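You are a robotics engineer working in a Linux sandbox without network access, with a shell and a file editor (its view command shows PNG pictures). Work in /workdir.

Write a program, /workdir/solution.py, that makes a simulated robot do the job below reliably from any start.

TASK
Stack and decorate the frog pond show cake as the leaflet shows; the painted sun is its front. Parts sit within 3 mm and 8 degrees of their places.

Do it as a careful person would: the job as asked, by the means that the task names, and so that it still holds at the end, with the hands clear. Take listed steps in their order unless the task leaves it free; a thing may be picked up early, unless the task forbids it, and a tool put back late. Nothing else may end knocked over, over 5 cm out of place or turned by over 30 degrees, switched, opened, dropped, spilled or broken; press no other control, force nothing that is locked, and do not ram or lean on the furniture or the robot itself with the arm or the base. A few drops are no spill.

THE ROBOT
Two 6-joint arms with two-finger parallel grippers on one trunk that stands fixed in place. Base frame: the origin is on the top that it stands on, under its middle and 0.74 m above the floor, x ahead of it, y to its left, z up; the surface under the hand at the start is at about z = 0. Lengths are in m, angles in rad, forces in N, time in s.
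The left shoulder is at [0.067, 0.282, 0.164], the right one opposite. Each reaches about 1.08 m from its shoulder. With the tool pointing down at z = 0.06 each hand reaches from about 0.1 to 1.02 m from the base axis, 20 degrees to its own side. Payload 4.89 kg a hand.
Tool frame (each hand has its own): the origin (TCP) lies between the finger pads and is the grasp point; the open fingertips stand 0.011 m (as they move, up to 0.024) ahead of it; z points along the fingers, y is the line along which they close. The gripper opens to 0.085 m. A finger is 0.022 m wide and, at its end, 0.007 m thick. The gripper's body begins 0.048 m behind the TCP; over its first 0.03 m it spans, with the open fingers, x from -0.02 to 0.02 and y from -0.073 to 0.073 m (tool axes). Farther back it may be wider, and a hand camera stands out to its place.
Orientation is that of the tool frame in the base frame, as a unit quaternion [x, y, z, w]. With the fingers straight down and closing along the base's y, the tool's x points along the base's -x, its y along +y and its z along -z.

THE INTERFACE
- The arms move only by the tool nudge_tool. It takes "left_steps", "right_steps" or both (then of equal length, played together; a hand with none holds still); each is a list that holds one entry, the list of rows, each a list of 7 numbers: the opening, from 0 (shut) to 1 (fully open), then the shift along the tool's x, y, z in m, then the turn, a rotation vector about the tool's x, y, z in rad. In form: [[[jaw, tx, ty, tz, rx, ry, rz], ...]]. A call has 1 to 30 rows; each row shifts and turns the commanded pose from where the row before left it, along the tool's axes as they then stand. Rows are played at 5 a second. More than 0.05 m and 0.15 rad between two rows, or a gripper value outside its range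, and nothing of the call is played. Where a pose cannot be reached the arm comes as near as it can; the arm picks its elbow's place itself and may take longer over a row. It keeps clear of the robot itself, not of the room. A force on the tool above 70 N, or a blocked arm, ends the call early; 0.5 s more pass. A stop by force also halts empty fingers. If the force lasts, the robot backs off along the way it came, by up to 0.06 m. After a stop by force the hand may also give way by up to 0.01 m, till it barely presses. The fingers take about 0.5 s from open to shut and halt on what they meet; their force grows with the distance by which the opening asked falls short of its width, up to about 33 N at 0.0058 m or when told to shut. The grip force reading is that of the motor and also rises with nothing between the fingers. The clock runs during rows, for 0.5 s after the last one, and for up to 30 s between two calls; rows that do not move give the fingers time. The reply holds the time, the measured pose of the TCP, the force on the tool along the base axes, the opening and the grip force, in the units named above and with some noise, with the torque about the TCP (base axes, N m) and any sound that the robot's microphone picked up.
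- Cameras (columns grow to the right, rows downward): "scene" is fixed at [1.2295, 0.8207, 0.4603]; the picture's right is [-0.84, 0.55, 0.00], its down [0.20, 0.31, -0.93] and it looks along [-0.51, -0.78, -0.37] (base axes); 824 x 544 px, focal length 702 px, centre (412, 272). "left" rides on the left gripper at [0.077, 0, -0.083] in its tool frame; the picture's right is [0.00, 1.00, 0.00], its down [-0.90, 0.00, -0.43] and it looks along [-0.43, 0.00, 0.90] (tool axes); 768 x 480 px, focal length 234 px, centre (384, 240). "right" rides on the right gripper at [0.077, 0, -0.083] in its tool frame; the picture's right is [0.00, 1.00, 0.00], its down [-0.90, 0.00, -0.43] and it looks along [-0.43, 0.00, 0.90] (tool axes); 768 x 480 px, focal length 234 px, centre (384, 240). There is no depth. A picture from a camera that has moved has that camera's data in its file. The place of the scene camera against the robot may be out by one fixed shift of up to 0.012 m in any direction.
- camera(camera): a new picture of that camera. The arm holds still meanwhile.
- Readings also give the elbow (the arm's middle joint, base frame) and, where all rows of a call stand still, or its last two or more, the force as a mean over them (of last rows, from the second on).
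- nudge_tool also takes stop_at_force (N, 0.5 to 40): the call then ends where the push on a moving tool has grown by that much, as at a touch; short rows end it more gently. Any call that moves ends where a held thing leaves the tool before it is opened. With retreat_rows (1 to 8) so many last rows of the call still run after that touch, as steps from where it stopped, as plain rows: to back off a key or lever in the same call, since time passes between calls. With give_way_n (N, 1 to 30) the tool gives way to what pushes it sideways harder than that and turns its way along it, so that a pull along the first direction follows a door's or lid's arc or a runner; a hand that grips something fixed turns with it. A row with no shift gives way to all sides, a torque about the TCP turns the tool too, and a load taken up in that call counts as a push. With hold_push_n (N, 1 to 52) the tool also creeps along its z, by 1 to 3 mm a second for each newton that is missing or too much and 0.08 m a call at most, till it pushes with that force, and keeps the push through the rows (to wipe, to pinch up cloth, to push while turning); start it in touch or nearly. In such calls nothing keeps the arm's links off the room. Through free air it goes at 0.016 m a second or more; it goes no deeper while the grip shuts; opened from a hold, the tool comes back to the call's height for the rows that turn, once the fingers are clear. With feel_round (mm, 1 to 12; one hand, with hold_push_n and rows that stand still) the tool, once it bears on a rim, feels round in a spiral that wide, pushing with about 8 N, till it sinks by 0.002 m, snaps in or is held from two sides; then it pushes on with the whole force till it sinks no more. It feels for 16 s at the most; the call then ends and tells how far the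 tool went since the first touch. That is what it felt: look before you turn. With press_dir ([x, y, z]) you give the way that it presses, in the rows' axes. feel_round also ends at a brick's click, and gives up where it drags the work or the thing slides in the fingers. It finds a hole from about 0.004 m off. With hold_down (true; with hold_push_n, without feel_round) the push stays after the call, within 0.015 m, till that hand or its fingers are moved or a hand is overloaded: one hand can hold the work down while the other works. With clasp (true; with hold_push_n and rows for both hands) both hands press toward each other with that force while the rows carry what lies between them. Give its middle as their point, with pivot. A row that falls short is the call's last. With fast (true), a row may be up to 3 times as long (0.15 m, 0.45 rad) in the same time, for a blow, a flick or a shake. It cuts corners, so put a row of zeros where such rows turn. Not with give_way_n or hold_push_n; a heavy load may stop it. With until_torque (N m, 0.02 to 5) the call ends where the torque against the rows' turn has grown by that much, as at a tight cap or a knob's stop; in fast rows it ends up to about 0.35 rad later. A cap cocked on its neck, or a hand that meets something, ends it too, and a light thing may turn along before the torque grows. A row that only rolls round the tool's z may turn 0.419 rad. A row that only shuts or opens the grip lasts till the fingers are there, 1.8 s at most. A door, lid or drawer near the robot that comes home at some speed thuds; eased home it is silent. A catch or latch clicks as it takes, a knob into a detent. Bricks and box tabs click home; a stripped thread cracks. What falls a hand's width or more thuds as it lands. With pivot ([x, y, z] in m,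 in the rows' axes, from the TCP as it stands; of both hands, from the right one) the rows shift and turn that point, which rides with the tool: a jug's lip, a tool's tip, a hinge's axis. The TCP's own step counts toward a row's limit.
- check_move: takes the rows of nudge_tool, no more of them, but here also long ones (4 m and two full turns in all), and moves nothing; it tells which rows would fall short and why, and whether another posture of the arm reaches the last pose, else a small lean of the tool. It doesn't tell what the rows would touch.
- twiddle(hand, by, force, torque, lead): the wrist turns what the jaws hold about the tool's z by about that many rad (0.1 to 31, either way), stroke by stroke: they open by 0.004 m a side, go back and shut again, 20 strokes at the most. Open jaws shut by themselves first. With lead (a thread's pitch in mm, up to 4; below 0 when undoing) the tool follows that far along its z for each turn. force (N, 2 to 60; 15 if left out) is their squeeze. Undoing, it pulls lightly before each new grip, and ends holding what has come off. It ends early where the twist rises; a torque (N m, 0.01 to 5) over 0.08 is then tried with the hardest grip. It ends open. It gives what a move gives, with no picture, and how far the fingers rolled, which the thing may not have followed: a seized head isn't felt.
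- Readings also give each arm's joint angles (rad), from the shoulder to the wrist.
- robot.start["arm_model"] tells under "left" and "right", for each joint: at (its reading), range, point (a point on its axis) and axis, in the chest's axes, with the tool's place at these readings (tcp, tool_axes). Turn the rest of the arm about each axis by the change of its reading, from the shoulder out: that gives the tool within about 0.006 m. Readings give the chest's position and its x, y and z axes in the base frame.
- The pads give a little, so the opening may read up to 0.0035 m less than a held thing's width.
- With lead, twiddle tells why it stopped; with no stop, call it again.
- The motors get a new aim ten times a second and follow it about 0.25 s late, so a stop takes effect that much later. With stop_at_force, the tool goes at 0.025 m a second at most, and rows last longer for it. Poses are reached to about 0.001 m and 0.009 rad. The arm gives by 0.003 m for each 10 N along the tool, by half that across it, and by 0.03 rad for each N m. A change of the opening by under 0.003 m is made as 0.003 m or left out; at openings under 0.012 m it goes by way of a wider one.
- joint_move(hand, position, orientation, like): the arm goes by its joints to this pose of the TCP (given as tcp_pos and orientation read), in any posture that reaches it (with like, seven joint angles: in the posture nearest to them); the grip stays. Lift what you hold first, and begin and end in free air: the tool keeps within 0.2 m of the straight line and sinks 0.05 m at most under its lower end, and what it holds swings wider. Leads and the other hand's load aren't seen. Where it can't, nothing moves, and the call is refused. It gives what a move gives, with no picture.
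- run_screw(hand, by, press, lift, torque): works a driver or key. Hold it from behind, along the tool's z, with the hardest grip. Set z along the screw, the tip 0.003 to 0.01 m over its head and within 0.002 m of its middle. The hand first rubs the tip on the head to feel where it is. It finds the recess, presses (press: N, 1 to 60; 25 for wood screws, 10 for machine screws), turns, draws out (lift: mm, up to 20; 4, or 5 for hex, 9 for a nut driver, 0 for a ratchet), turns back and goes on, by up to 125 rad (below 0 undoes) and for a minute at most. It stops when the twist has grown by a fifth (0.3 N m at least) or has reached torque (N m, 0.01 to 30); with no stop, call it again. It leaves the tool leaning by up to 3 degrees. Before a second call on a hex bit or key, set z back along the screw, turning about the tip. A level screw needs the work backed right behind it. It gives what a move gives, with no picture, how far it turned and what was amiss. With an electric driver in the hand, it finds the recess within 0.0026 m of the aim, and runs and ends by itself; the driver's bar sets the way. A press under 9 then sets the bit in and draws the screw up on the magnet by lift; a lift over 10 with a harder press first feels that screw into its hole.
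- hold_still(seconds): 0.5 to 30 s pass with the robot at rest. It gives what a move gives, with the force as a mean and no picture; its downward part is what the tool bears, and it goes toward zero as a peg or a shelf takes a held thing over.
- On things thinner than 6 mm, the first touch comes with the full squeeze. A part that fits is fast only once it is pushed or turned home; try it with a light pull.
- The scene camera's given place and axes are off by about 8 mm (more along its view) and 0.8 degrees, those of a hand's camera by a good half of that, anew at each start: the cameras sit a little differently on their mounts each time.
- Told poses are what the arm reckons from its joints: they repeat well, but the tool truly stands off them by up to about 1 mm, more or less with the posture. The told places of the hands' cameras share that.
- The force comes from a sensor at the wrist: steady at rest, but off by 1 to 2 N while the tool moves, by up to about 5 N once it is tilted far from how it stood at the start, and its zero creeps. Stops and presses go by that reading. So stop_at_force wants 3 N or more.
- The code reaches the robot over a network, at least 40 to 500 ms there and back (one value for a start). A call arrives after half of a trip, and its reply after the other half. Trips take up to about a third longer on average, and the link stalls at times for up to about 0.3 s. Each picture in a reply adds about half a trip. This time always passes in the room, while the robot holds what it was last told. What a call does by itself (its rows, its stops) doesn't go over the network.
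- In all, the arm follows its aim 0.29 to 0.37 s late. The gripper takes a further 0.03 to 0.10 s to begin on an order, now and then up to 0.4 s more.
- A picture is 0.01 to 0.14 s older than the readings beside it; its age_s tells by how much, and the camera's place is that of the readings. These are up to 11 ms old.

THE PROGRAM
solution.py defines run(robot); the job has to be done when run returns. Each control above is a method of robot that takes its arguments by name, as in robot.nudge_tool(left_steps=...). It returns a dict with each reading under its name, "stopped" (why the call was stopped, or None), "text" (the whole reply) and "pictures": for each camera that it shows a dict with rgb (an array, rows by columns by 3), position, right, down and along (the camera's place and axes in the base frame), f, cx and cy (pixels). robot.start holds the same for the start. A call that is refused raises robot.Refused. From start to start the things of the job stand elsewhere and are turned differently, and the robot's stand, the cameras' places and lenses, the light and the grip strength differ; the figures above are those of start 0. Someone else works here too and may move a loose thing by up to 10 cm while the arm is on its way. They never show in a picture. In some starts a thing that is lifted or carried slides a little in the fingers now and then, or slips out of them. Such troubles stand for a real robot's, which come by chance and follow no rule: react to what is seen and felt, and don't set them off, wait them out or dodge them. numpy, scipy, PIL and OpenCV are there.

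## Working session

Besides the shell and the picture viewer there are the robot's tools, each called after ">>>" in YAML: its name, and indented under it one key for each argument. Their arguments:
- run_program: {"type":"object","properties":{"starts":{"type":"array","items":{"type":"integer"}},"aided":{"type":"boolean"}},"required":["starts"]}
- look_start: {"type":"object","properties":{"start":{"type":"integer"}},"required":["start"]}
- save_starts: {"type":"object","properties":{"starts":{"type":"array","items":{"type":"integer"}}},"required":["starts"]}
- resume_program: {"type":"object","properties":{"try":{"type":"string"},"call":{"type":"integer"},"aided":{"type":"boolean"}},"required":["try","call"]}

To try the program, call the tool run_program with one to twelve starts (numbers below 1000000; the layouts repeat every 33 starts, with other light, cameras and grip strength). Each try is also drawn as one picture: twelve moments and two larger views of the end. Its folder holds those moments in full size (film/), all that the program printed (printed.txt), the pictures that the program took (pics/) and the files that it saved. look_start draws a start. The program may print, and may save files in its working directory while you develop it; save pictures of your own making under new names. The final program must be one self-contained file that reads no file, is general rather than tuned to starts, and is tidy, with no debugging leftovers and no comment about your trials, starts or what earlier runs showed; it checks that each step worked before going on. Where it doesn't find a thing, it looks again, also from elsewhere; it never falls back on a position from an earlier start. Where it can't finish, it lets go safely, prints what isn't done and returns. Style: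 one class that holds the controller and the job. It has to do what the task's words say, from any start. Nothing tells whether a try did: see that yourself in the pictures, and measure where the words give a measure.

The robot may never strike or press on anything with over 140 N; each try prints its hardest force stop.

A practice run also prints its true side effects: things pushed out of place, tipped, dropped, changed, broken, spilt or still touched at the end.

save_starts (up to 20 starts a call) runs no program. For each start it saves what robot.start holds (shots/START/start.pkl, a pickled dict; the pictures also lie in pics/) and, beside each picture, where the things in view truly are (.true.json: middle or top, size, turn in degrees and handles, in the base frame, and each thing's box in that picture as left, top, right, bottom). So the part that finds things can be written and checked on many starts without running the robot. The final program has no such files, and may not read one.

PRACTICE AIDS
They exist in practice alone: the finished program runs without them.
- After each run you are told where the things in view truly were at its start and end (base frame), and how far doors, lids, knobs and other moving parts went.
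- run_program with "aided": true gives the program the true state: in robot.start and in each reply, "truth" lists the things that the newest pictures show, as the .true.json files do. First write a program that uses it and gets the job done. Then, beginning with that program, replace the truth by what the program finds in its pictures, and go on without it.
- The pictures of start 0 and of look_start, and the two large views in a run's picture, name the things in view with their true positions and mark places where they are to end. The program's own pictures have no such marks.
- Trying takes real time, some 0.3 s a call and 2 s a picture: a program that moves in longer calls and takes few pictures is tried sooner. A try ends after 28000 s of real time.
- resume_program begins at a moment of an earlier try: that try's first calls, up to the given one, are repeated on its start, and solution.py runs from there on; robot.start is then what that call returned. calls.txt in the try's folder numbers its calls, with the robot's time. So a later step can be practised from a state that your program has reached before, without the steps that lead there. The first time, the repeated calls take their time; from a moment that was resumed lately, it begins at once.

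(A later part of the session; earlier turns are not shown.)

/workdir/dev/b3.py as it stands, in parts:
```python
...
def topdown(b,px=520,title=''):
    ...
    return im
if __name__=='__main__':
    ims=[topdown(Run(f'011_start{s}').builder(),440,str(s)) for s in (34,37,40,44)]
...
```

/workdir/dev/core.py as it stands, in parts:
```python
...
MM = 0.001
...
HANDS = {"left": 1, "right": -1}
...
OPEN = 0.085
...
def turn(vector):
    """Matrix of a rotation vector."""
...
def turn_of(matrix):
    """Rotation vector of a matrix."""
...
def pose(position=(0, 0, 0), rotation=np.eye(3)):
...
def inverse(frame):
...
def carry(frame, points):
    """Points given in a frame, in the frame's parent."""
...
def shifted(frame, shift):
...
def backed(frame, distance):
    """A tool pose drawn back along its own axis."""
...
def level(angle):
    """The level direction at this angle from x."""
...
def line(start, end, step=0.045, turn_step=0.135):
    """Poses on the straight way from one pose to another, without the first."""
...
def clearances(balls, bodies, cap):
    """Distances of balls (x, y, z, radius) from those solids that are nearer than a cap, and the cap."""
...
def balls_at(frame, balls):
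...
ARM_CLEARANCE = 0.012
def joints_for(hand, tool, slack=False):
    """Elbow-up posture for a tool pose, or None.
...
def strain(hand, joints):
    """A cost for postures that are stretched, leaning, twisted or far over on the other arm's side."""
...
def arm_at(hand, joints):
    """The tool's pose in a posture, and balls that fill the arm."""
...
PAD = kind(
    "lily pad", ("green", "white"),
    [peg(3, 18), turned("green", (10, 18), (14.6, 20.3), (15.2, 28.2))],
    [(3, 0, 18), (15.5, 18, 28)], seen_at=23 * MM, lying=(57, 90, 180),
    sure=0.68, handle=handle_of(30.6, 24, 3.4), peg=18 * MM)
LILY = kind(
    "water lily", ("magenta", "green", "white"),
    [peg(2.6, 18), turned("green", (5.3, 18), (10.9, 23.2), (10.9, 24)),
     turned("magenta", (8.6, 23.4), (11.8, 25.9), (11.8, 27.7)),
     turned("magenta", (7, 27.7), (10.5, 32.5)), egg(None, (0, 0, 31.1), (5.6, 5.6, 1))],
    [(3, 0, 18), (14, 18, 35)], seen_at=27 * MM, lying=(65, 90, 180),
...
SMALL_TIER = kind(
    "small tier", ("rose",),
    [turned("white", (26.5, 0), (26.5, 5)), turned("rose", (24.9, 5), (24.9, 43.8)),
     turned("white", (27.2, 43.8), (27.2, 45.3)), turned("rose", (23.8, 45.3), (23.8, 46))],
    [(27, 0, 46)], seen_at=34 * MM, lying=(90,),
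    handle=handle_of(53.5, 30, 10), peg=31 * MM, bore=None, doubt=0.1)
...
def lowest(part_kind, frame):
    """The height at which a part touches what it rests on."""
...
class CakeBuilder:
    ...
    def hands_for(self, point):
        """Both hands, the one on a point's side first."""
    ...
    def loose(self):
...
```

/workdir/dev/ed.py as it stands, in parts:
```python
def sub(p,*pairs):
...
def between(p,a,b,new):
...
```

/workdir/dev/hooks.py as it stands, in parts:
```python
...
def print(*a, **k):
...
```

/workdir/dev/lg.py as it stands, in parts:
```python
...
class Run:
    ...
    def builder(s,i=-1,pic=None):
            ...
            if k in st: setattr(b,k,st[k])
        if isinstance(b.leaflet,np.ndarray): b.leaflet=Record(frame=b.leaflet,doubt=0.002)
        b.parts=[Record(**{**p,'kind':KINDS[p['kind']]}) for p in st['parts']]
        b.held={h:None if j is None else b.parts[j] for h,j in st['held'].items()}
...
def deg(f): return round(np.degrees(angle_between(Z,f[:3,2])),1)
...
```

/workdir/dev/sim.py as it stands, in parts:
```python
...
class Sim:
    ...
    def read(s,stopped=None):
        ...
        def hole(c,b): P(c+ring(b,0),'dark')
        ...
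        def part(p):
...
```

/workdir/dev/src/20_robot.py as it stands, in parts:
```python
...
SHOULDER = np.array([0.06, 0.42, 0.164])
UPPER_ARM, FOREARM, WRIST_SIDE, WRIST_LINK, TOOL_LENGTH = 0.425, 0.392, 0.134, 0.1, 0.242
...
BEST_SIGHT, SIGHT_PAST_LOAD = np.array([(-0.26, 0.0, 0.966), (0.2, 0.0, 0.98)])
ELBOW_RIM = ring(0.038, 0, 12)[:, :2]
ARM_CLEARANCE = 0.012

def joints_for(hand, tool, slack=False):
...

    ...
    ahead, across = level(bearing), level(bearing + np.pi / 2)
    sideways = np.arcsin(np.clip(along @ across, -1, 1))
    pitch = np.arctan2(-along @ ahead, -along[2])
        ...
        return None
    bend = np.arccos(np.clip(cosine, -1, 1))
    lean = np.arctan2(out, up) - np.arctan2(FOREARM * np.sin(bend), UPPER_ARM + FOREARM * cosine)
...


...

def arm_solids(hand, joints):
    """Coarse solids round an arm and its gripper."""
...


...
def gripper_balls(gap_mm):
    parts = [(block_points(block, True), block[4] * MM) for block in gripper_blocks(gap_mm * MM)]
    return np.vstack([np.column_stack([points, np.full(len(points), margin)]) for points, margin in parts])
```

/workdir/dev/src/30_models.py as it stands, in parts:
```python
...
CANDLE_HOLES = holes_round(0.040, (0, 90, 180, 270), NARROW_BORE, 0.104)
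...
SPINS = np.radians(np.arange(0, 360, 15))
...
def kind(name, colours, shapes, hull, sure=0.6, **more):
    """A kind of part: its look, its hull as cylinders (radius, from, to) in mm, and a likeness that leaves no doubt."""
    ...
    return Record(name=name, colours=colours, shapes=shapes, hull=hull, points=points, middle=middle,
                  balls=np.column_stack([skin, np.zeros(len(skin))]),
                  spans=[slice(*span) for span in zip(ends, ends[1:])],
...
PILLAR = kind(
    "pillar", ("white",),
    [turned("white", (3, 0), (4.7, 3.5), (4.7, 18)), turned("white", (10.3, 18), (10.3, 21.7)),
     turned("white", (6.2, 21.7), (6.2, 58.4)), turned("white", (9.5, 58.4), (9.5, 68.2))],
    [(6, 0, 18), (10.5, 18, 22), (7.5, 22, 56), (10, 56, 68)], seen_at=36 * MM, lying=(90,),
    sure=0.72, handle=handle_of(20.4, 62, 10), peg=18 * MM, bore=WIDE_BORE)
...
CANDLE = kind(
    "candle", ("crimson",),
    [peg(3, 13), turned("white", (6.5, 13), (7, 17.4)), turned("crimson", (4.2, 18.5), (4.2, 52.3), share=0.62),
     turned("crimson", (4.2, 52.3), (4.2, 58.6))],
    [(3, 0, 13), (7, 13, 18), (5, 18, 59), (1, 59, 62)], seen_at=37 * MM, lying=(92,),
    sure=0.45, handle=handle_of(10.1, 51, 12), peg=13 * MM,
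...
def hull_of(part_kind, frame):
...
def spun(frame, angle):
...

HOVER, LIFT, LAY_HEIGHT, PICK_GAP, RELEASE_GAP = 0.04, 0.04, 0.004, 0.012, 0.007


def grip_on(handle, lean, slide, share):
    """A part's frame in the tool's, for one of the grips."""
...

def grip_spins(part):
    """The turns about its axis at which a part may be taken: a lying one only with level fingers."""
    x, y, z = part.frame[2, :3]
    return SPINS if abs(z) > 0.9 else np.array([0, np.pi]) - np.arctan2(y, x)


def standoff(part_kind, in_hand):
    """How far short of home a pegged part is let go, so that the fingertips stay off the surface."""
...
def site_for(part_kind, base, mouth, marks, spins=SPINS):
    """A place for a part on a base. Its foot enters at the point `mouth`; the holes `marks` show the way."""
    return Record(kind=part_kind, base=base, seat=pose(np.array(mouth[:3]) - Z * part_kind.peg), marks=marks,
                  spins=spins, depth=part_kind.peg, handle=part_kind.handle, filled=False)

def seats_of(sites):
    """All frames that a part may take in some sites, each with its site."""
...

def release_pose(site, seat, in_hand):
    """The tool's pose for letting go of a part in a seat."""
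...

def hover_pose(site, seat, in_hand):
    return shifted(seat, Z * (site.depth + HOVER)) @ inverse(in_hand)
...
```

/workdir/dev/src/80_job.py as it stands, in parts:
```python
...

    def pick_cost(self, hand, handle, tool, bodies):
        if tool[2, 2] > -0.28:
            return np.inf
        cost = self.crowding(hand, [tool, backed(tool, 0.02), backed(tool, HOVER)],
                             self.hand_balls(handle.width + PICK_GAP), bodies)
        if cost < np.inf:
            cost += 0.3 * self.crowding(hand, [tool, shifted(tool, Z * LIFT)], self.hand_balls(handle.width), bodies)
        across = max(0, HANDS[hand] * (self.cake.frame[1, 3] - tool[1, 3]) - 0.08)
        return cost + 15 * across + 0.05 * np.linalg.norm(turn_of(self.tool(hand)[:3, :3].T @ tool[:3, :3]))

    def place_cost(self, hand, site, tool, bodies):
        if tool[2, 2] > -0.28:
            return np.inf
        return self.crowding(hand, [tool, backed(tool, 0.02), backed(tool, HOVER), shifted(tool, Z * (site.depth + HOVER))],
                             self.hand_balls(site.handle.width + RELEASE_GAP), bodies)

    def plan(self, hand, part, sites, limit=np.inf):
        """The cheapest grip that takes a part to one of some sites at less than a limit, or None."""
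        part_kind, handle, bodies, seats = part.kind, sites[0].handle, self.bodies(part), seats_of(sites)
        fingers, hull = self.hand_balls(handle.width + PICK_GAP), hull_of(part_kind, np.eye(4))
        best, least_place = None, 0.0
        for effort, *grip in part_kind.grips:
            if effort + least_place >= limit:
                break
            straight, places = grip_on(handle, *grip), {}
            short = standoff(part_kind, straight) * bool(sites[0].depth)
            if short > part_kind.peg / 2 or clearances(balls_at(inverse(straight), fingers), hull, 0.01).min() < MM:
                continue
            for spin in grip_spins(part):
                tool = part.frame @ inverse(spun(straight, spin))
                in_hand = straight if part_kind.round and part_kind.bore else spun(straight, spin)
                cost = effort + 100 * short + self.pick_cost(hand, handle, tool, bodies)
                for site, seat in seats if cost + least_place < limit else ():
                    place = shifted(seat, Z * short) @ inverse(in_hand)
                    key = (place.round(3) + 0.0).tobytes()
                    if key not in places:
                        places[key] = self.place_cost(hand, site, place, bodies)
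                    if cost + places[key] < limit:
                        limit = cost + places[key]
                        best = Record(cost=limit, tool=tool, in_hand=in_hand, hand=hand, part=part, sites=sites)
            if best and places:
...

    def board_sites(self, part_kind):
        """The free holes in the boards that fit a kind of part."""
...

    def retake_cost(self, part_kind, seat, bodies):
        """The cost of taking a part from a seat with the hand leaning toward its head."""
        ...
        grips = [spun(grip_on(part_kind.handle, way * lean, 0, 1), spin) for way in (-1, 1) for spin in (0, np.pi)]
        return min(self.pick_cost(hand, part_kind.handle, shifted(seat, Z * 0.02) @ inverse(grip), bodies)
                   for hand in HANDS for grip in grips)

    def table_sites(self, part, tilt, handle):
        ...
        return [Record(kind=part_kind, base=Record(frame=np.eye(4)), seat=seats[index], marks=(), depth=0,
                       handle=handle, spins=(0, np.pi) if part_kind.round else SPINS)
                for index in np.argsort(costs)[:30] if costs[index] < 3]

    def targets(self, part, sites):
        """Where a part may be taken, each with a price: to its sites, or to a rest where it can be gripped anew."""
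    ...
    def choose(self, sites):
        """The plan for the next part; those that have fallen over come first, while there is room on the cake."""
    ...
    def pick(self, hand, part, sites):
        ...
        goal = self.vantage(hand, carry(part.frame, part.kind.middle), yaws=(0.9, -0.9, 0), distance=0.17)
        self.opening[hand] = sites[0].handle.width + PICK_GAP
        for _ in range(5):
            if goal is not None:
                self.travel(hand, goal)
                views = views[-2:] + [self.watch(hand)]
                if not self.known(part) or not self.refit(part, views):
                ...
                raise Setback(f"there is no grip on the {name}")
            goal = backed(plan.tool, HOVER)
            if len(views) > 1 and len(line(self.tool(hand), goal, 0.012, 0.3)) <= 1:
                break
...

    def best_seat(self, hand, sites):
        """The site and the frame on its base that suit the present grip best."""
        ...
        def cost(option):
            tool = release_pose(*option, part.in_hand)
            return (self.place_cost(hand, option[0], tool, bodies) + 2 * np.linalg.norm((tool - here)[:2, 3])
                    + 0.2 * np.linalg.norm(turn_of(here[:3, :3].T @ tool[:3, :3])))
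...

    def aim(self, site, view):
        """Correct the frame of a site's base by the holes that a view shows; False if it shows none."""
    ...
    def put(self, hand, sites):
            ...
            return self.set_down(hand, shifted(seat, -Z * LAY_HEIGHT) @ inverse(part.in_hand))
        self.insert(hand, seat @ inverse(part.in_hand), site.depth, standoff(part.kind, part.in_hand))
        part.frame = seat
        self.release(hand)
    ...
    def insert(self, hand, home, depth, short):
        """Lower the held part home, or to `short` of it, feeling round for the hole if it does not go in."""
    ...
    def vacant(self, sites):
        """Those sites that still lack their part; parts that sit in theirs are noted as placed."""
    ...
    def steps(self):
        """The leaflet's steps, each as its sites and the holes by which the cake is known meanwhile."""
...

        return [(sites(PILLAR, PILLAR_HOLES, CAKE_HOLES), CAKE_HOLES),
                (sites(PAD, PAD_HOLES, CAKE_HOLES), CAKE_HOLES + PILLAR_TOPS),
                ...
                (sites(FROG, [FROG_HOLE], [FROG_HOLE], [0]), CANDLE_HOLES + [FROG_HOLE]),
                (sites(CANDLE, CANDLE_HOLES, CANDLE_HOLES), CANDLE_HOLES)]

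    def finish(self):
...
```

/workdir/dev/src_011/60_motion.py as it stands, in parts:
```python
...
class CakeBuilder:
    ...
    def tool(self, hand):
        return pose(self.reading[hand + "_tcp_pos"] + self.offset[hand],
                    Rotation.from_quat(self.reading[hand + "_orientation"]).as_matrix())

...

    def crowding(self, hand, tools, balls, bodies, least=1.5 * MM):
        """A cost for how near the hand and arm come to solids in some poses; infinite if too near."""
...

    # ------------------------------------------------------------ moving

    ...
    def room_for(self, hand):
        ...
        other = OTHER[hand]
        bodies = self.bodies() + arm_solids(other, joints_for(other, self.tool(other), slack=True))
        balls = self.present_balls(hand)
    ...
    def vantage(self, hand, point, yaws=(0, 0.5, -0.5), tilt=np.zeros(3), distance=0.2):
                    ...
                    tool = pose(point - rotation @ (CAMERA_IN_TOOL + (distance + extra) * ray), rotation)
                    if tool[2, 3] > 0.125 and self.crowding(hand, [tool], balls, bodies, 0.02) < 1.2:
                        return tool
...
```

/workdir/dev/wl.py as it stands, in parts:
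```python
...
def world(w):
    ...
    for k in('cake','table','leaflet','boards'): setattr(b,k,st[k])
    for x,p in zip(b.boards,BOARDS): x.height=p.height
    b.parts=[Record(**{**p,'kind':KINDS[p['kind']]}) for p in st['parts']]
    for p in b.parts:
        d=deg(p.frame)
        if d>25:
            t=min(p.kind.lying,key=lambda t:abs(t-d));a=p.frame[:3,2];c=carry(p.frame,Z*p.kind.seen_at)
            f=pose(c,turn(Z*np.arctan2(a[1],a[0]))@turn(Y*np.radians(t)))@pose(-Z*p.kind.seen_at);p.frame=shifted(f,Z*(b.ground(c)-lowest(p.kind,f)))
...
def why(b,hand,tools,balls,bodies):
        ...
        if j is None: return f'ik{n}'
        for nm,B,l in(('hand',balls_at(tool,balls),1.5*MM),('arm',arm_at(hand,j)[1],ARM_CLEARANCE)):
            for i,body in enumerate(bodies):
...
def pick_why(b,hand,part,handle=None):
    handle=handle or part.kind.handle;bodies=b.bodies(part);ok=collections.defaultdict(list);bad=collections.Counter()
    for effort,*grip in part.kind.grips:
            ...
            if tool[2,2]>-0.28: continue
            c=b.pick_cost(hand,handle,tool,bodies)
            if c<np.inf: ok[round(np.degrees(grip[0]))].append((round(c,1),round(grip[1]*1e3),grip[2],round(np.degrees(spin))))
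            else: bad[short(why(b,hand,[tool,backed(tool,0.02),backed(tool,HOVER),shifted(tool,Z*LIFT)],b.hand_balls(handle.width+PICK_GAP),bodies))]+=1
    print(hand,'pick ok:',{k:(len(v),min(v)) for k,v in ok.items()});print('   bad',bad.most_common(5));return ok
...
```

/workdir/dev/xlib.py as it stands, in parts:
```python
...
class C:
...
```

View /workdir/v/b3.png

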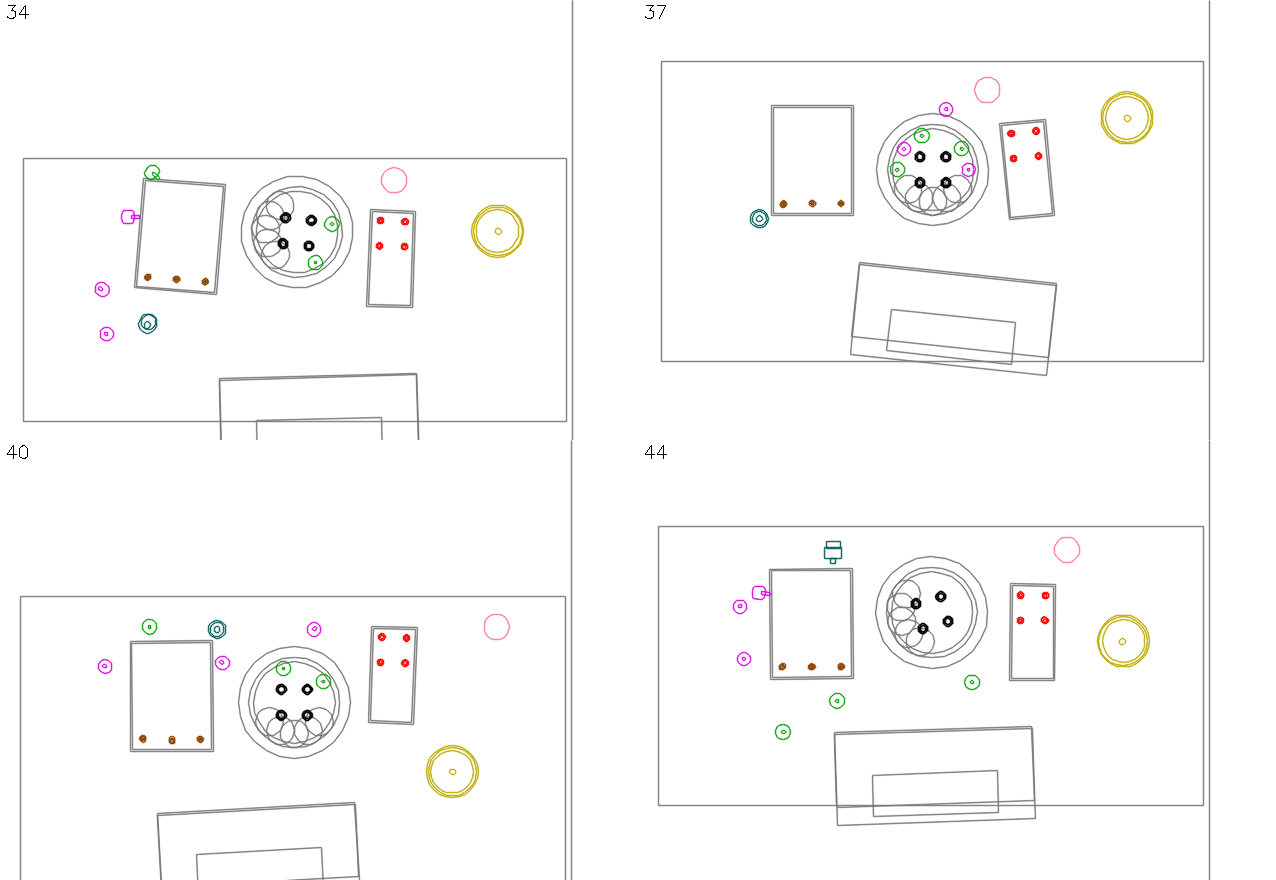

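```bash
cd /workdir/dev; python - <<'E'
from ed import *
s=open('wl.py').read()
s=s.replace("    for x,p in zip(b.boards","    if isinstance(b.leaflet,np.ndarray): b.leaflet=Record(frame=b.leaflet,doubt=0.002)\n    for x,p in zip(b.boards")
s=s.replace("    for p in b.parts:\n        d=deg(p.frame)\n","    for p in b.parts:\n        p.failures=dict.fromkeys(HANDS,0);d=deg(p.frame)\n        if p.kind is CANDLE: p.frame[2,3]=0.012\n")
s=s.replace("1.5*MM),('arm',arm_at(hand,j)[1],ARM_CLEARANCE)","0.7*MM),('arm',arm_at(hand,j)[1],0.005)")
open('wl.py','w').write(s)
between('60_motion.py','    def crowding(','    # ------------------------------------------------------------ moving','''    def crowding(self, hand, tools, balls, bodies, least=0.7 * MM):
        """A cost for how near the hand and arm come to solids in some poses; infinite if too near."""
        cost = 0.0
        for tool in tools:
            joints = joints_for(hand, tool)
            if joints is None:
                return np.inf
            near_hand = (clearances(balls_at(tool, balls), bodies, least + 0.011) - least) / 0.011
            if near_hand.min() < 0:
                return np.inf
            near_arm = (clearances(arm_at(hand, joints)[1], bodies, 0.05) - 0.005) / 0.045
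            if near_arm.min() < 0:
                return np.inf
            cost = max(cost, strain(hand, joints) + sum(((1 - near) ** 2).sum() + 22 * max(0.14 - near.min(), 0)
                                                        for near in (near_hand, near_arm)))
        return cost

''')
between('30_models.py','def grip_spins(','def standoff','''def grip_spins(part):
    """The turns about its axis at which a part may be taken: a lying one only with fingers about level."""
    x, y, z = part.frame[2, :3]
    return SPINS if abs(z) > 0.9 else np.radians((0, 180, 20, 200, -20, 160)) - np.arctan2(y, x)


''')
between('30_models.py','def release_pose(','def hover_pose','')
sub('30_models.py',('''    return Record(kind=part_kind, base=base, seat=pose(np.array(mouth[:3]) - Z * part_kind.peg), marks=marks,
                  spins=spins, depth=part_kind.peg, handle=part_kind.handle, filled=False)''','''    return Record(kind=part_kind, base=base, seat=pose(np.array(mouth[:3]) - Z * part_kind.peg), marks=marks,
                  spins=spins, depth=part_kind.peg, handle=part_kind.handle, price=0, filled=False)'''),
("HOVER, LIFT, LAY_HEIGHT, PICK_GAP, RELEASE_GAP = 0.04, 0.04, 0.004, 0.012, 0.007\n","HOVER, LIFT, LAY_HEIGHT, RELEASE_GAP = 0.04, 0.04, 0.004, 0.007\nPICK_GAPS = 0.012, 0.006\n"))
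between('80_job.py','    def pick_cost(','    def board_sites','''    def pick_cost(self, hand, handle, tool, bodies):
        """The cost of closing the hand on a handle in a pose, and the opening to come with."""
        for price, gap in enumerate(PICK_GAPS if tool[2, 2] < -0.28 else ()):
            cost = self.crowding(hand, [tool, backed(tool, 0.02), backed(tool, HOVER)],
                                 self.hand_balls(handle.width + gap), bodies)
            if cost < np.inf:
                cost += 0.3 * self.crowding(hand, [tool, shifted(tool, Z * LIFT)], self.hand_balls(handle.width), bodies)
                across = max(0, HANDS[hand] * (self.cake.frame[1, 3] - tool[1, 3]) - 0.08)
                cost += 0.05 * np.linalg.norm(turn_of(self.tool(hand)[:3, :3].T @ tool[:3, :3]))
                return cost + 3 * price + 15 * across + 4 * abs(tool[2, 1]), handle.width + gap
        return np.inf, OPEN

    def place_cost(self, hand, site, seat, in_hand, bodies, spare=0.0):
        """The cost of putting a held part into a seat, and how far short of home it is let go."""
        home, balls = seat @ inverse(in_hand), self.hand_balls(site.handle.width + RELEASE_GAP)
        above = shifted(home, Z * (site.depth + HOVER + 6 * spare))
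        if home[2, 2] < -0.28 and joints_for(hand, above) is not None:
            pegged = bool(site.depth and site.kind.bore)
            for short in (standoff(site.kind, in_hand), site.depth / 2) if pegged else (0,):
                tool = shifted(home, Z * short)
                cost = self.crowding(hand, [tool, backed(tool, 0.02), backed(tool, HOVER), above],
                                     balls, bodies, spare - 0.5 * MM)
                if cost < np.inf:
                    return site.price + cost + 100 * short, short
        return np.inf, 0

    def plan(self, hand, part, sites, limit=np.inf):
        """The cheapest grip that takes a part to one of some sites at less than a limit, or None."""
        part_kind, handle, bodies, seats = part.kind, sites[0].handle, self.bodies(part), seats_of(sites)
        fingers, hull = self.hand_balls(handle.width + PICK_GAPS[1]), hull_of(part_kind, np.eye(4))
        best, least_place = None, 0.0
        for effort, *grip in part_kind.grips:
            if effort + least_place >= limit:
                break
            straight, places = grip_on(handle, *grip), {}
            if (sites[0].depth and standoff(part_kind, straight) > part_kind.peg / 2
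                    or clearances(balls_at(inverse(straight), fingers), hull, 0.01).min() < MM):
                continue
            for spin in grip_spins(part):
                tool = part.frame @ inverse(spun(straight, spin))
                in_hand = straight if part_kind.round and part_kind.bore else spun(straight, spin)
                cost, opening = self.pick_cost(hand, handle, tool, bodies)
                for site, seat in seats if effort + cost + least_place < limit else ():
                    key = ((seat @ inverse(in_hand)).round(3) + 0.0).tobytes()
                    if key not in places:
                        places[key] = self.place_cost(hand, site, seat, in_hand, bodies, 1.2 * MM)[0]
                    if effort + cost + places[key] < limit:
                        limit = effort + cost + places[key]
                        best = Record(cost=limit, tool=tool, opening=opening, in_hand=in_hand,
                                      hand=hand, part=part, sites=sites)
                if places and in_hand is straight and min(places.values()) == np.inf:
                    break
            if best and places:
                least_place = max(least_place, min(*places.values(), best.cost) - 0.8)
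        return best

''')
sub('80_job.py',("@ inverse(grip), bodies)\n","@ inverse(grip), bodies)[0]\n"),
("""                       handle=handle, spins=(0, np.pi) if part_kind.round else SPINS)
                for index in np.argsort(costs)[:30] if costs[index] < 3]""","""                       handle=handle, price=costs[index], spins=(0, np.pi) if part_kind.round else SPINS)
                for index in np.argsort(costs) if costs[index] < 4]"""),
("self.opening[hand] = sites[0].handle.width + PICK_GAP\n","self.opening[hand] = sites[0].handle.width + PICK_GAPS[0]\n"),
("            goal = backed(plan.tool, HOVER)\n","            goal, self.opening[hand] = backed(plan.tool, HOVER), plan.opening\n"),
("""        self.travel(hand, goal)
        self.move(hand, line(goal, plan.tool, 0.012), stop_at_force=10)""","""        self.travel(hand, goal)
        self.move(hand, line(goal, plan.tool, 0.012), stop_at_force=10)"""),
("""            tool = release_pose(*option, part.in_hand)
            return (self.place_cost(hand, option[0], tool, bodies) + 2""","""            tool = option[1] @ inverse(part.in_hand)
            return (self.place_cost(hand, *option, part.in_hand, bodies)[0] + 2"""),
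("""        self.insert(hand, seat @ inverse(part.in_hand), site.depth, standoff(part.kind, part.in_hand))
""","""        cost, short = self.place_cost(hand, site, seat, part.in_hand, self.bodies(), -0.5 * MM)
        if cost == np.inf:
            raise Setback(f"the {part.kind.name} can not be placed with this grip")
        self.insert(hand, seat @ inverse(part.in_hand), site.depth, short)
"""),
("""                (sites(CANDLE, CANDLE_HOLES, CANDLE_HOLES), CANDLE_HOLES)]
""","""                *((sites(CANDLE, [hole], CANDLE_HOLES), CANDLE_HOLES) for hole in far_first)]
"""),
("""        return [(sites(PILLAR""","""        far_first = sorted(CANDLE_HOLES, key=lambda hole: -carry(self.cake.frame, hole[:3]) @ level(0.4))
        return [(sites(PILLAR"""))
E
sh mk.sh m4.py; cat > dry.py <<'E'
from wl import *
def dry(w,edit=None):
    b=world(w);out=[];T=time.process_time()
    if edit: edit(b)
    for h in HANDS: b.reading[h+'_tcp_pos']=b.parking(h)[:3,3];b.reading[h+'_orientation']=[0,1,0,0]
    for sites,b.marks in b.steps():
        k=sites[0].kind
        for n in range(4+len(sites)):
            S=b.vacant(sites)
            if not S: break
            t=time.process_time()
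            try: pl=b.choose(S)
            except Setback:
                L=[p for p in b.loose() if p.kind is k]
                out.append('**NO %s %s t%.0f'%(k.name,[(p.frame[:2,3].round(2).tolist(),int(deg(p.frame))) for p in L[:3]],time.process_time()-t))
                for p,s in zip(L,S): p.frame=s.base.frame@s.seat
                b.vacant(sites);break
            t=time.process_time()-t;p=pl.part
            c,site,seat=min(((b.place_cost(pl.hand,s,seat,pl.in_hand,b.bodies(p),1.2*MM),s,seat) for s,seat in seats_of(pl.sites)),key=lambda x:x[0])
            where='' if site.base is b.cake else 'BOARD' if site.depth else 'TABLE'
            if pl.cost>5 or where or t>10: out.append('%s %s%s d%d l%d c%.0f%s%s'%(pl.hand[0],k.name[-6:],where,deg(p.frame),180-deg(pl.in_hand),pl.cost,' sh' if c[1]>0.006 else '',' t%.0f'%t if t>10 else ''))
            p.frame=seat
            if where=='TABLE':
                t=min((0,*k.lying),key=lambda t:abs(t-deg(seat)));a=seat[:3,2];c=carry(seat,Z*k.seen_at)
                f=pose(c,turn(Z*np.arctan2(a[1],a[0]))@turn(Y*np.radians(t)))@pose(-Z*k.seen_at);p.frame=shifted(f,-Z*lowest(k,f))
        else: out.append('**LOOP '+k.name)
    print(w,'x%.2f'%b.cake.frame[0,3],' | '.join(out).replace('[','').replace(']',''),'cpu',round(time.process_time()-T),flush=True)
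if __name__=='__main__':
    for w in sys.argv[1:]: dry(int(w))
E
export OMP_NUM_THREADS=1 OPENBLAS_NUM_THREADS=1; (python dry.py 1 7 24 25 26 28 31 32 17 8 29 2 3 4 5 > o_a.txt 2>&1 &) ; timeout 570 python dry.py 6 9 10 11 12 13 16 19 20 21 22 23 27 30 > o_b.txt 2>&1; cat o_a.txt o_b.txt
```

```text
1 x0.65 l ly pad d0 l0 c1 t23 | l ly pad d0 l0 c1 t16 | **NO lily pad (0.77, 0.35, 57) t5 | l r lily d0 l0 c1 t14 cpu 100
7 x0.59 l ly pad d0 l30 c3 t23 | r ly pad d0 l45 c6 t12 | **NO lily pad (0.75, 0.37, 0) t15 | l r lily d0 l15 c2 sh t10 | **NO water lily (0.66, 0.46, 0) t14 cpu 112
24 x0.62 l ly pad d0 l0 c1 t19 | **NO lily pad (0.77, 0.32, 0), (0.76, 0.4, 0) t28 | l r lily d0 l0 c1 sh t18 | l r lily d0 l0 c1 t14 | l r lilyTABLE d0 l60 c36 t16 cpu 129
25 x0.65 l r lily d0 l0 c1 sh t21 cpu 100
26 x0.63 l ly pad d0 l0 c1 t14 | l ly pad d0 l30 c6 | r r lily d0 l30 c2 t19 | l r lily d0 l0 c1 sh t22 cpu 114
6 x0.78 l r lily d0 l0 c1 sh t14 | r candle d0 l20 c4 t120 | l candle d0 l10 c4 t70 cpu 243
9 x0.78 l r lily d65 l60 c6 sh | l r lilyTABLE d180 l120 c9 | **NO water lily (0.93, 0.3, 0) t6 | r candle d0 l15 c3 t23 | r candle d0 l20 c4 t37 cpu 116
10 x0.77 l ly pad d57 l60 c6 | l r lily d0 l0 c1 sh t12 | r candle d0 l15 c3 t26 cpu 77
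```

```bash
cd /workdir/dev; pgrep -af "dry.py"; cat o_a.txt; echo; cat o_b.txt
```

```text
1 x0.65 l ly pad d0 l0 c1 t23 | l ly pad d0 l0 c1 t16 | **NO lily pad (0.77, 0.35, 57) t5 | l r lily d0 l0 c1 t14 cpu 100
7 x0.59 l ly pad d0 l30 c3 t23 | r ly pad d0 l45 c6 t12 | **NO lily pad (0.75, 0.37, 0) t15 | l r lily d0 l15 c2 sh t10 | **NO water lily (0.66, 0.46, 0) t14 cpu 112
24 x0.62 l ly pad d0 l0 c1 t19 | **NO lily pad (0.77, 0.32, 0), (0.76, 0.4, 0) t28 | l r lily d0 l0 c1 sh t18 | l r lily d0 l0 c1 t14 | l r lilyTABLE d0 l60 c36 t16 cpu 129
25 x0.65 l r lily d0 l0 c1 sh t21 cpu 100
26 x0.63 l ly pad d0 l0 c1 t14 | l ly pad d0 l30 c6 | r r lily d0 l30 c2 t19 | l r lily d0 l0 c1 sh t22 cpu 114
28 x0.69 l r lilyTABLE d180 l120 c10 t14 cpu 82
31 x0.61 l ly pad d0 l0 c1 t17 | l ly pad d0 l0 c1 t14 | l r lily d0 l0 c1 sh t19 | l r lily d0 l0 c1 t16 | r l tier d0 l30 c4 t11 cpu 125

6 x0.78 l r lily d0 l0 c1 sh t14 | r candle d0 l20 c4 t120 | l candle d0 l10 c4 t70 cpu 243
9 x0.78 l r lily d65 l60 c6 sh | l r lilyTABLE d180 l120 c9 | **NO water lily (0.93, 0.3, 0) t6 | r candle d0 l15 c3 t23 | r candle d0 l20 c4 t37 cpu 116
10 x0.77 l ly pad d57 l60 c6 | l r lily d0 l0 c1 sh t12 | r candle d0 l15 c3 t26 cpu 77
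```

```bash
cd /workdir/dev; pkill -f dry.py; cp core.py core_old.py; grep -n "clearances(\|balls_at(\|\.balls\|_balls(\|arm_at(" src/*.py | cut -c1-175
```

```text
src/10_geom.py:110:def clearances(balls, bodies, cap):
src/10_geom.py:120:def balls_at(frame, balls):
src/20_robot.py:53:def arm_at(hand, joints):
src/20_robot.py:83:    tool, balls = arm_at(hand, joints)
src/20_robot.py:92:    return joints - np.eye(6)[1] * np.clip((height - arm_at(hand, joints)[0][2, 3]) / max(lever, 0.25), 0, 0.7)
src/20_robot.py:146:def gripper_balls(gap_mm):
src/50_parts.py:128:    points = part_kind.balls[:, :3] if abs(frame[2, 2]) > 0.9 or abs(frame[2, 2]) < 0.1 else part_kind.points
src/60_motion.py:96:    def hand_balls(self, opening, part_kind=None, in_hand=None):
src/60_motion.py:97:        balls = gripper_balls(round(opening / MM))
src/60_motion.py:98:        return np.vstack([balls, balls_at(in_hand, part_kind.balls)]) if part_kind else balls
src/60_motion.py:100:    def present_balls(self, hand):
src/60_motion.py:103:        return self.hand_balls(self.gap(hand), *((part.kind, part.in_hand) if part else ()))
src/60_motion.py:112:            near_hand = (clearances(balls_at(tool, balls), bodies, least + 0.011) - least) / 0.011
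src/60_motion.py:115:            near_arm = (clearances(arm_at(hand, joints)[1], bodies, 0.05) - 0.005) / 0.045
src/60_motion.py:170:        balls = self.present_balls(hand)
src/60_motion.py:173:            tool, arm = arm_at(hand, joints)
src/60_motion.py:174:            return tool, np.array([clearances(balls_at(tool, balls), bodies, 0.03).min(),
src/60_motion.py:175:                                   clearances(arm, bodies, 0.03).min()])
src/60_motion.py:246:        balls, bodies = self.present_balls(hand), self.bodies()
src/80_job.py:7:                                 self.hand_balls(handle.width + gap), bodies)
src/80_job.py:9:                cost += 0.3 * self.crowding(hand, [tool, shifted(tool, Z * LIFT)], self.hand_balls(handle.width), bodies)
src/80_job.py:17:        home, balls = seat @ inverse(in_hand), self.hand_balls(site.handle.width + RELEASE_GAP)
src/80_job.py:32:        fingers, hull = self.hand_balls(handle.width + PICK_GAPS[1]), hull_of(part_kind, np.eye(4))
src/80_job.py:39:                    or clearances(balls_at(inverse(straight), fingers), hull, 0.01).min() < MM):
src/80_job.py:93:        seats = [shifted(seat, Z * (LAY_HEIGHT - carry(seat, part_kind.balls[:, :3])[:, 2].min())) for seat in seats]
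src/80_job.py:347:            cramped = clearances(balls_at(tool, self.present_balls(hand)), self.bodies(), 0.02).min() < 0.015
```

```bash
cd /workdir/dev; python - <<'E'
from ed import *
between('10_geom.py','def clearances(','def balls_at','''def packed(bodies):
    """Solids as arrays, to be measured against all at once."""
    frames = np.array([inverse(body.frame) for body in bodies])
    return Record(rotation=frames[:, :3, :3], shift=frames[:, :3, 3:],
                  middle=np.array([body.frame[:3, 3] for body in bodies]),
                  reach=np.array([body.reach for body in bodies]),
                  round=np.array([[len(body.half) == 2] for body in bodies]),
                  half=np.array([np.insert(body.half, 1, 9) if len(body.half) == 2 else body.half for body in bodies]))


def distances(solids, chosen, points):
    """Signed distances of some packed solids from points in columns, the same for all or some for each."""
    local = np.abs(solids.rotation[chosen] @ points + solids.shift[chosen])
    local[:, 0] = np.sqrt(local[:, 0] ** 2 + solids.round[chosen] * local[:, 1] ** 2)
    out = local - solids.half[chosen, :, None]
    return np.sqrt((np.maximum(out, 0) ** 2).sum(1)) + np.minimum(out.max(1), 0)


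def bunched(balls):
    """Balls (x, y, z, radius) in such an order that each dozen lies close together."""
    if len(balls) <= 12:
        return np.resize(balls, (12, 4))
    order = np.argsort(balls[:, np.ptp(balls[:, :3], axis=0).argmax()], kind="stable")
    return np.vstack([bunched(half) for half in np.split(balls[order], [12 * max(len(balls) // 24, 1)])])


def clearances(balls, solids, cap):
    """Distances of bunched balls from those packed solids that are nearer than a cap, and the cap."""
    bunches = np.ascontiguousarray(balls.reshape(-1, 12, 4).transpose(0, 2, 1))
    points, radii = bunches[:, :3], bunches[:, 3]
    middles = points.mean(2)
    reach = (np.sqrt(((points - middles[..., None]) ** 2).sum(1)) + radii).max(1) + cap
    apart = solids.middle - np.minimum(np.maximum(solids.middle, middles.min(0)), middles.max(0))
    near = np.flatnonzero(np.sqrt((apart ** 2).sum(1)) < solids.reach + reach.max())
    body, bunch = np.nonzero(distances(solids, near, middles.T) < reach)
    least = np.full(len(near) + 1, cap)
    np.minimum.at(least, body, (distances(solids, near[body], points[bunch]) - radii[bunch]).min(1))
    return least


''')
between('20_robot.py','def arm_at(','def arm_solids','''def arm_shape():
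    """Balls that fill an arm, each as weights on the arm's points and directions, and its radius."""
    shoulder, elbow, cuff, inward, link, along, ahead, up = np.eye(8)
    knuckle = cuff + WRIST_SIDE * inward
    wrist = knuckle + WRIST_LINK * link
    rim = elbow + 0.193 * inward + ring(0.038, 0, 12)[:, :2] @ (ahead, up)
    return np.vstack([
        chain(shoulder + 0.138 * inward, elbow + 0.138 * inward, 0.047, 23),
        np.column_stack([rim, np.full(len(rim), 0.027)]),
        chain(elbow + 0.157 * inward, elbow + 0.027 * inward, 0.06, 5),
        chain(elbow + 0.007 * inward, cuff + 0.007 * inward, 0.042, 14),
        chain(cuff - 0.013 * inward, knuckle, 0.043, 6),
        chain(knuckle - 0.015 * link, wrist, 0.043, 5),
        chain(wrist - 0.02 * along, wrist + 0.115 * along, 0.043, 7)])


ARM_SHAPE = arm_shape()


def arm_at(hand, joints):
    """The tool's pose in a posture, and balls that fill the arm; a stretched elbow's place is less sure."""
    bearing, lean, bend, pitch, sideways, roll = joints
    side = HANDS[hand]
    ahead, across = level(bearing), level(bearing + np.pi / 2)
    shoulder = SHOULDER * (1, side, 1)
    elbow = shoulder + UPPER_ARM * (ahead * np.sin(lean) + Z * np.cos(lean))
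    cuff = elbow + FOREARM * (ahead * np.sin(lean + bend) + Z * np.cos(lean + bend))
    link, down = ahead * np.cos(pitch) - Z * np.sin(pitch), -Z * np.cos(pitch) - ahead * np.sin(pitch)
    along = down * np.cos(sideways) + across * np.sin(sideways)
    beside = across * np.cos(sideways) - down * np.sin(sideways)
    axes = np.array([beside * np.sin(roll) - link * np.cos(roll), beside * np.cos(roll) + link * np.sin(roll), along])
    tool = pose(cuff - side * WRIST_SIDE * across + WRIST_LINK * link + TOOL_LENGTH * along, axes.T)
    points = ARM_SHAPE[:, :8] @ np.array([shoulder, elbow, cuff, -side * across, link, along, ahead, Z])
    return tool, np.column_stack([points, ARM_SHAPE[:, 8] + ARM_SHAPE[:, 1] * 0.003 / min(max(bend, 0.2), 1)])


''')
sub('20_robot.py',("ELBOW_RIM = ring(0.038, 0, 12)[:, :2]\n",""),
("    return np.vstack([np.column_stack([points, np.full(len(points), margin)]) for points, margin in parts])","    return np.vstack([bunched(np.column_stack([points, np.full(len(points), margin)])) for points, margin in parts])"),
("np.arcsin(np.clip(along @ across, -1, 1))","np.arcsin(min(max(along @ across, -1), 1))"),("np.arccos(np.clip(cosine, -1, 1))","np.arccos(min(max(cosine, -1), 1))"))
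sub('30_models.py',("balls=np.column_stack([skin, np.zeros(len(skin))]),","balls=bunched(np.column_stack([skin, np.zeros(len(skin))])),"))
sub('60_motion.py',("    def crowding(self, hand, tools, balls, bodies, least","    def crowding(self, hand, tools, balls, solids, least"),
("balls_at(tool, balls), bodies, least + 0.011","balls_at(tool, balls), solids, least + 0.011"),("joints)[1], bodies, 0.05","joints)[1], solids, 0.05"),
("bodies = self.bodies() + arm_solids(other, joints_for(other, self.tool(other), slack=True))","solids = packed(self.bodies() + arm_solids(other, joints_for(other, self.tool(other), slack=True)))"),
("balls_at(tool, balls), bodies, 0.03","balls_at(tool, balls), solids, 0.03"),("clearances(arm, bodies, 0.03)","clearances(arm, solids, 0.03)"),
("balls, bodies = self.present_balls(hand), self.bodies()","balls, solids = self.present_balls(hand), packed(self.bodies())"),("[tool], balls, bodies, 0.02)","[tool], balls, solids, 0.02)"))
p='src/80_job.py';s=open(p).read()
def blk(a,b,*pairs):
    global s
    i=s.index(a);j=s.index(b,i);t=s[i:j]
    for x,y in pairs:
        assert x in t,x
        t=t.replace(x,y)
    s=s[:i]+t+s[j:]
blk('    def pick_cost','    def board_sites',('self.bodies(part)','@@'),('bodies','solids'),('@@','packed(self.bodies(part))'),('hull_of(part_kind, np.eye(4))','packed(hull_of(part_kind, np.eye(4)))'))
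blk('    def retake_cost','    def targets',('self.bodies(part)','@@'),('bodies','solids'),('@@','packed(self.bodies(part))'))
blk('    def best_seat','    def aim(',('self.bodies()','@@'),('bodies','solids'),('@@','packed(self.bodies())'))
s=s.replace('part.in_hand, self.bodies(), -0.5','part.in_hand, packed(self.bodies()), -0.5').replace('self.present_balls(hand)), self.bodies(), 0.02','self.present_balls(hand)), packed(self.bodies()), 0.02')
open(p,'w').write(s)
E
sh mk.sh m4.py; sed -i 's/b.bodies(p),1.2/packed(b.bodies(p)),1.2/' dry.py; cat > b8.py <<'E'
from wl import *
import core_old as O
b=world(6);B=b.bodies();S=packed(B);rng=np.random.default_rng(0)
T=[pose((rng.uniform(.6,.9),rng.uniform(-.2,.4),rng.uniform(.03,.15)),turn(rng.normal(size=3)*.3)@pointing_down(0)) for _ in range(300)]
G=gripper_balls(30);print(len(G),len(O.gripper_balls(30)))
t=time.time();a=[clearances(balls_at(x,G),S,.012).min() for x in T];t1=time.time();o=[O.clearances(balls_at(x,G),B,.012).min() for x in T];t2=time.time()
print(np.abs(np.array(a)-o).max(),(t1-t)/300,(t2-t1)/300)
J=[j for j in (joints_for('left',x) for x in T) if j is not None]
t=time.time();a=[arm_at('left',j) for j in J];t1=time.time();o=[O.arm_at('left',j) for j in J];t2=time.time()
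print(max(np.abs(x[0]-y[0]).max() for x,y in zip(a,o)),(t1-t)/len(J),(t2-t1)/len(J))
t=time.time();[clearances(x[1],S,.05) for x in a];t1=time.time();[joints_for('left',x) for x in T];print((t1-t)/len(J),(time.time()-t1)/300)
E
export OMP_NUM_THREADS=1; python b8.py; python -m cProfile -s cumtime dry.py 10 | head -32 | cut -c1-150
```

```text
1152 1090
1.5178830414797062e-16 0.00018588066101074218 0.0013811786969502766
4.440892098500626e-16 5.1402452081070896e-05 0.00017970825131998023
0.00010168700791988135 2.9320716857910157e-05
10 x0.77 l ly pad d57 l60 c6 cpu 24
         14942568 function calls (14912835 primitive calls) in 24.561 seconds

   Ordered by: cumulative time

   ncalls  tottime  percall  cumtime  percall filename:lineno(function)
    544/1    0.006    0.000   24.562   24.562 {built-in method builtins.exec}
        1    0.000    0.000   24.562   24.562 dry.py:1(<module>)
        1    0.001    0.001   23.834   23.834 dry.py:2(dry)
       20    0.002    0.000   20.223    1.011 core.py:1692(choose)
       27    0.347    0.013   20.209    0.748 core.py:1607(plan)
    62055    0.338    0.000   16.377    0.000 core.py:1109(crowding)
    34560    0.155    0.000   12.705    0.000 core.py:1581(pick_cost)
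    67983    1.964    0.000   10.632    0.000 core.py:158(clearances)
    15619    0.115    0.000    6.259    0.000 core.py:1593(place_cost)
   135966    4.018    0.000    5.093    0.000 core.py:142(distances)
183616/177145    0.038    0.000    3.622    0.000 {built-in method builtins.min}
      817    0.019    0.000    3.585    0.004 dry.py:19(<genexpr>)
  1012440    2.934    0.000    2.934    0.000 {method 'reduce' of 'numpy.ufunc' objects}
    92821    2.254    0.000    2.877    0.000 core.py:189(joints_for)
    28919    1.312    0.000    1.803    0.000 core.py:250(arm_at)
       73    0.005    0.000    1.636    0.022 __init__.py:1(<module>)
      851    0.130    0.000    1.587    0.002 core.py:132(packed)
   467235    0.533    0.000    1.440    0.000 core.py:51(pose)
   322460    0.146    0.000    1.231    0.000 {method 'sum' of 'numpy.ndarray' objects}
   340399    0.139    0.000    1.212    0.000 {method 'max' of 'numpy.ndarray' objects}
   180897    0.592    0.000    1.136    0.000 core.py:57(inverse)
   322460    0.077    0.000    1.084    0.000 _methods.py:49(_sum)
   340399    0.076    0.000    1.074    0.000 _methods.py:41(_amax)
    39064    0.079    0.000    1.048    0.000 core.py:172(balls_at)
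      824    0.029    0.000    1.003    0.001 core.py:1084(bodies)
    59117    0.366    0.000    0.985    0.000 _function_base_impl.py:5473(insert)
```

```bash
cd /workdir/dev; cat > dryall.sh <<'E'
export OMP_NUM_THREADS=1 OPENBLAS_NUM_THREADS=1
echo ${@:-1 7 24 25 26 28 31 32 17 8 29 2 3 4 5 6 9 10 11 12 13 16 19 20 21 22 23 27 30} | tr ' ' '\n' | xargs -P2 -n1 python dry.py 2>&1 | sort -n
E
time timeout 560 sh dryall.sh
```

```text
1 x0.65 **NO lily pad (0.77, 0.35, 57) t2 cpu 24
2 x0.78 l ly padTABLE d180 l165 c19 | l ly padTABLE d180 l120 c8 | l candle d0 l30 c4 t14 cpu 37
3 x0.78 r pillarTABLE d90 l135 c18 | l frogBOARD d0 l15 c25 | r candle d0 l20 c4 t21 cpu 50
4 x0.78 r candle d0 l20 c4 t21 | l candle d0 l20 c4 t10 cpu 44
5 x0.78 r candle d0 l20 c4 t23 | l candle d0 l15 c3 t11 cpu 48
6 x0.78 r candle d0 l20 c4 t27 | l candle d0 l10 c4 t17 cpu 57
7 x0.59 r ly pad d0 l45 c6 | **NO lily pad (0.75, 0.37, 0) t4 | l r lily d0 l30 c8 sh cpu 26
8 x0.83 r candle d0 l20 c5 sh t13 | l candle d0 l30 c5 t11 cpu 38
9 x0.78 l r lily d65 l60 c6 sh | l r lilyTABLE d180 l120 c9 | **NO water lily (0.93, 0.3, 0) t3 | r candle d0 l20 c4 t10 cpu 36
10 x0.77 l ly pad d57 l60 c6 cpu 21
11 x0.78 l r lilyTABLE d180 l120 c9 | l frogTABLE d75 l90 c13 | l candle d0 l15 c4 t25 | l candle d0 l15 c4 t15 cpu 61
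12 x0.73  cpu 19
13 x0.76 **NO water lily (0.79, 0.3, 0) t4 cpu 21
16 x0.73 r pillarTABLE d90 l90 c14 | l r lily d0 l15 c6 sh cpu 19
17 x0.84 l candle d0 l20 c5 t16 cpu 34
19 x0.79 **NO lily pad (0.98, 0.05, 0) t2 | l r lily d90 l60 c6 sh | l candle d0 l15 c3 t10 cpu 31
20 x0.79 **NO small tier (0.96, -0.25, 90) t1 cpu 15
21 x0.78 l ly pad d0 l45 c6 | r candle d0 l20 c4 t17 | r candle d0 l20 c5 sh t11 cpu 46
22 x0.74  cpu 16
23 x0.74  cpu 16
24 x0.62 **NO lily pad (0.77, 0.32, 0), (0.76, 0.4, 0) t9 | l r lily d0 l60 c8 sh cpu 29
25 x0.65  cpu 21
26 x0.63  cpu 20
27 x0.79 **NO pillar (1.01, -0.45, 90), (1.03, -0.34, 90) t2 | l ly pad d0 l30 c6 | **NO lily pad (0.97, -0.01, 0) t2 | r l tier d90 l60 c5 cpu 30
28 x0.69 l r lilyTABLE d180 l120 c10 cpu 18
29 x0.81 l ly pad d0 l45 c6 | r candle d0 l20 c6 sh t11 | l candle d0 l15 c4 t12 cpu 39
30 x0.73  cpu 13
31 x0.61  cpu 27
32 x0.59 l r lily d0 l60 c10 sh | l frog d0 l60 c6 cpu 23
real	7m42.171s
user	14m57.752s
sys	0m2.099s
```

```bash
cd /workdir/dev; python - <<'E'
s=open('wl.py').read()
s=s.replace("c=b.pick_cost(hand,handle,tool,bodies)","c=b.pick_cost(hand,handle,tool,P)[0]").replace("handle=handle or part.kind.handle;bodies=b.bodies(part);","handle=handle or part.kind.handle;bodies=b.bodies(part);P=packed(bodies);").replace("handle.width+PICK_GAP)","handle.width+PICK_GAPS[1])")
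open('wl.py','w').write(s)
E
cat > b9.py <<'E'
from wl import *
from b3 import topdown
ims=[]
for w,k,at in ((9,LILY,(.93,.3)),(13,LILY,(.79,.3)),(19,PAD,(.98,.05)),(20,SMALL_TIER,(.96,-.25)),(27,PILLAR,(1.01,-.45)),(27,PILLAR,(1.03,-.34)),(27,PAD,(.97,0)),(24,PAD,(.77,.32))):
    b=world(w);p=min((p for p in b.loose() if p.kind is k),key=lambda p:np.linalg.norm(p.frame[:2,3]-at))
    print('==',w,k.name,p.frame[:3,3],deg(p.frame),p.frame[:3,2].round(2))
    pick_why(b,b.hands_for(p.frame[:3,3])[0],p)
    if abs(p.frame[1,3])<.1: pick_why(b,b.hands_for(p.frame[:3,3])[1],p)
for w in (9,13,19,20,27,24): ims.append(topdown(world(w),400,str(w)))
Image.fromarray(np.vstack([np.hstack(ims[i:i+3]) for i in (0,3)])).save('/workdir/v/b3.png')
E
python b9.py | sed 's/np.float64//g' | cut -c1-260
```

```text
== 9 water lily [0.9276 0.3011 0.    ] 0.0 [0. 0. 1.]
left pick ok: {}
   bad [('hand0 body13@[0.8  0.31 0.01]', 943), ('ik0', 893), ('hand0 body4@[ 0.69  0.06 -0.05]', 108)]
== 13 water lily [0.7857 0.3046 0.    ] 0.0 [0. 0. 1.]
left pick ok: {}
   bad [('hand0 body13@[0.81 0.3  0.01]', 1379), ('ik0', 421), ('hand0 body4@[ 0.68  0.06 -0.05]', 144)]
== 19 lily pad [0.9765 0.0546 0.    ] 0.0 [0. 0. 1.]
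left pick ok: {}
   bad [('ik0', 1617), ('hand0 body6@[0.79 0.04 0.04]', 154), ('arm0 body1@[0.48 0.12 0.13]', 101), ('hand0 body4@[ 0.69  0.06 -0.05]', 72)]
right pick ok: {}
   bad [('ik0', 1776), ('hand0 body6@[0.79 0.04 0.04]', 99), ('hand0 body4@[ 0.69  0.06 -0.05]', 54), ('arm0 body47@[ 0.86 -0.18  0.05]', 9), ('arm0 body1@[0.48 0.12 0.13]', 6)]
== 20 small tier [ 0.9595 -0.247   0.027 ] 90.0 [-0.2   0.98  0.  ]
right pick ok: {-75: (2, ((10.2), -6, 0.3, -160)), 75: (2, ((10.2), 6, 0.3, 20)), -120: (1, ((11.1), 0, 1, -160)), 120: (1, ((11.2), 0, 1, 20))}
   bad [('ik0', 324), ('hand0 body42@[ 0.87 -0.24  0.05]', 56), ('hand0 body4@[ 0.69  0.01 -0.05]', 36), ('hand0 body54@[ 0.94 -0.28  0.04]', 20), ('hand0 body15@[ 0.79 -0.21  0.01]', 18)]
== 27 pillar [ 1.0136 -0.4547  0.0105] 90.0 [0.27 0.96 0.  ]
right pick ok: {}
   bad [('ik0', 392), ('hand0 body4@[ 0.71  0.01 -0.05]', 88), ('hand0 body63@[ 1.03 -0.38  0.01]', 6)]
== 27 pillar [ 1.0339 -0.3432  0.0105] 90.0 [-0.16 -0.99  0.  ]
right pick ok: {}
   bad [('ik0', 378), ('hand0 body4@[ 0.71  0.01 -0.05]', 102), ('hand0 body19@[ 0.91 -0.44  0.04]', 6)]
== 27 lily pad [ 0.9712 -0.0085  0.    ] 0.0 [0. 0. 1.]
right pick ok: {}
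   bad [('ik0', 1644), ('hand0 body6@[0.79 0.   0.04]', 178), ('hand0 body4@[ 0.71  0.01 -0.05]', 69), ('arm0 body1@[ 0.49 -0.02  0.13]', 53)]
left pick ok: {}
   bad [('ik0', 1672), ('hand0 body6@[0.79 0.   0.04]', 157), ('hand0 body4@[ 0.71  0.01 -0.05]', 63), ('arm0 body1@[ 0.49 -0.02  0.13]', 52)]
== 24 lily pad [0.7733 0.3211 0.    ] 0.0 [0. 0. 1.]
left pick ok: {}
   bad [('arm0 body1@[0.29 0.09 0.13]', 1388), ('ik0', 370), ('hand0 body4@[ 0.51  0.06 -0.05]', 129), ('hand0 body13@[0.6  0.31 0.01]', 49), ('hand0 body81@[0.76 0.4  0.02]', 6)]
```

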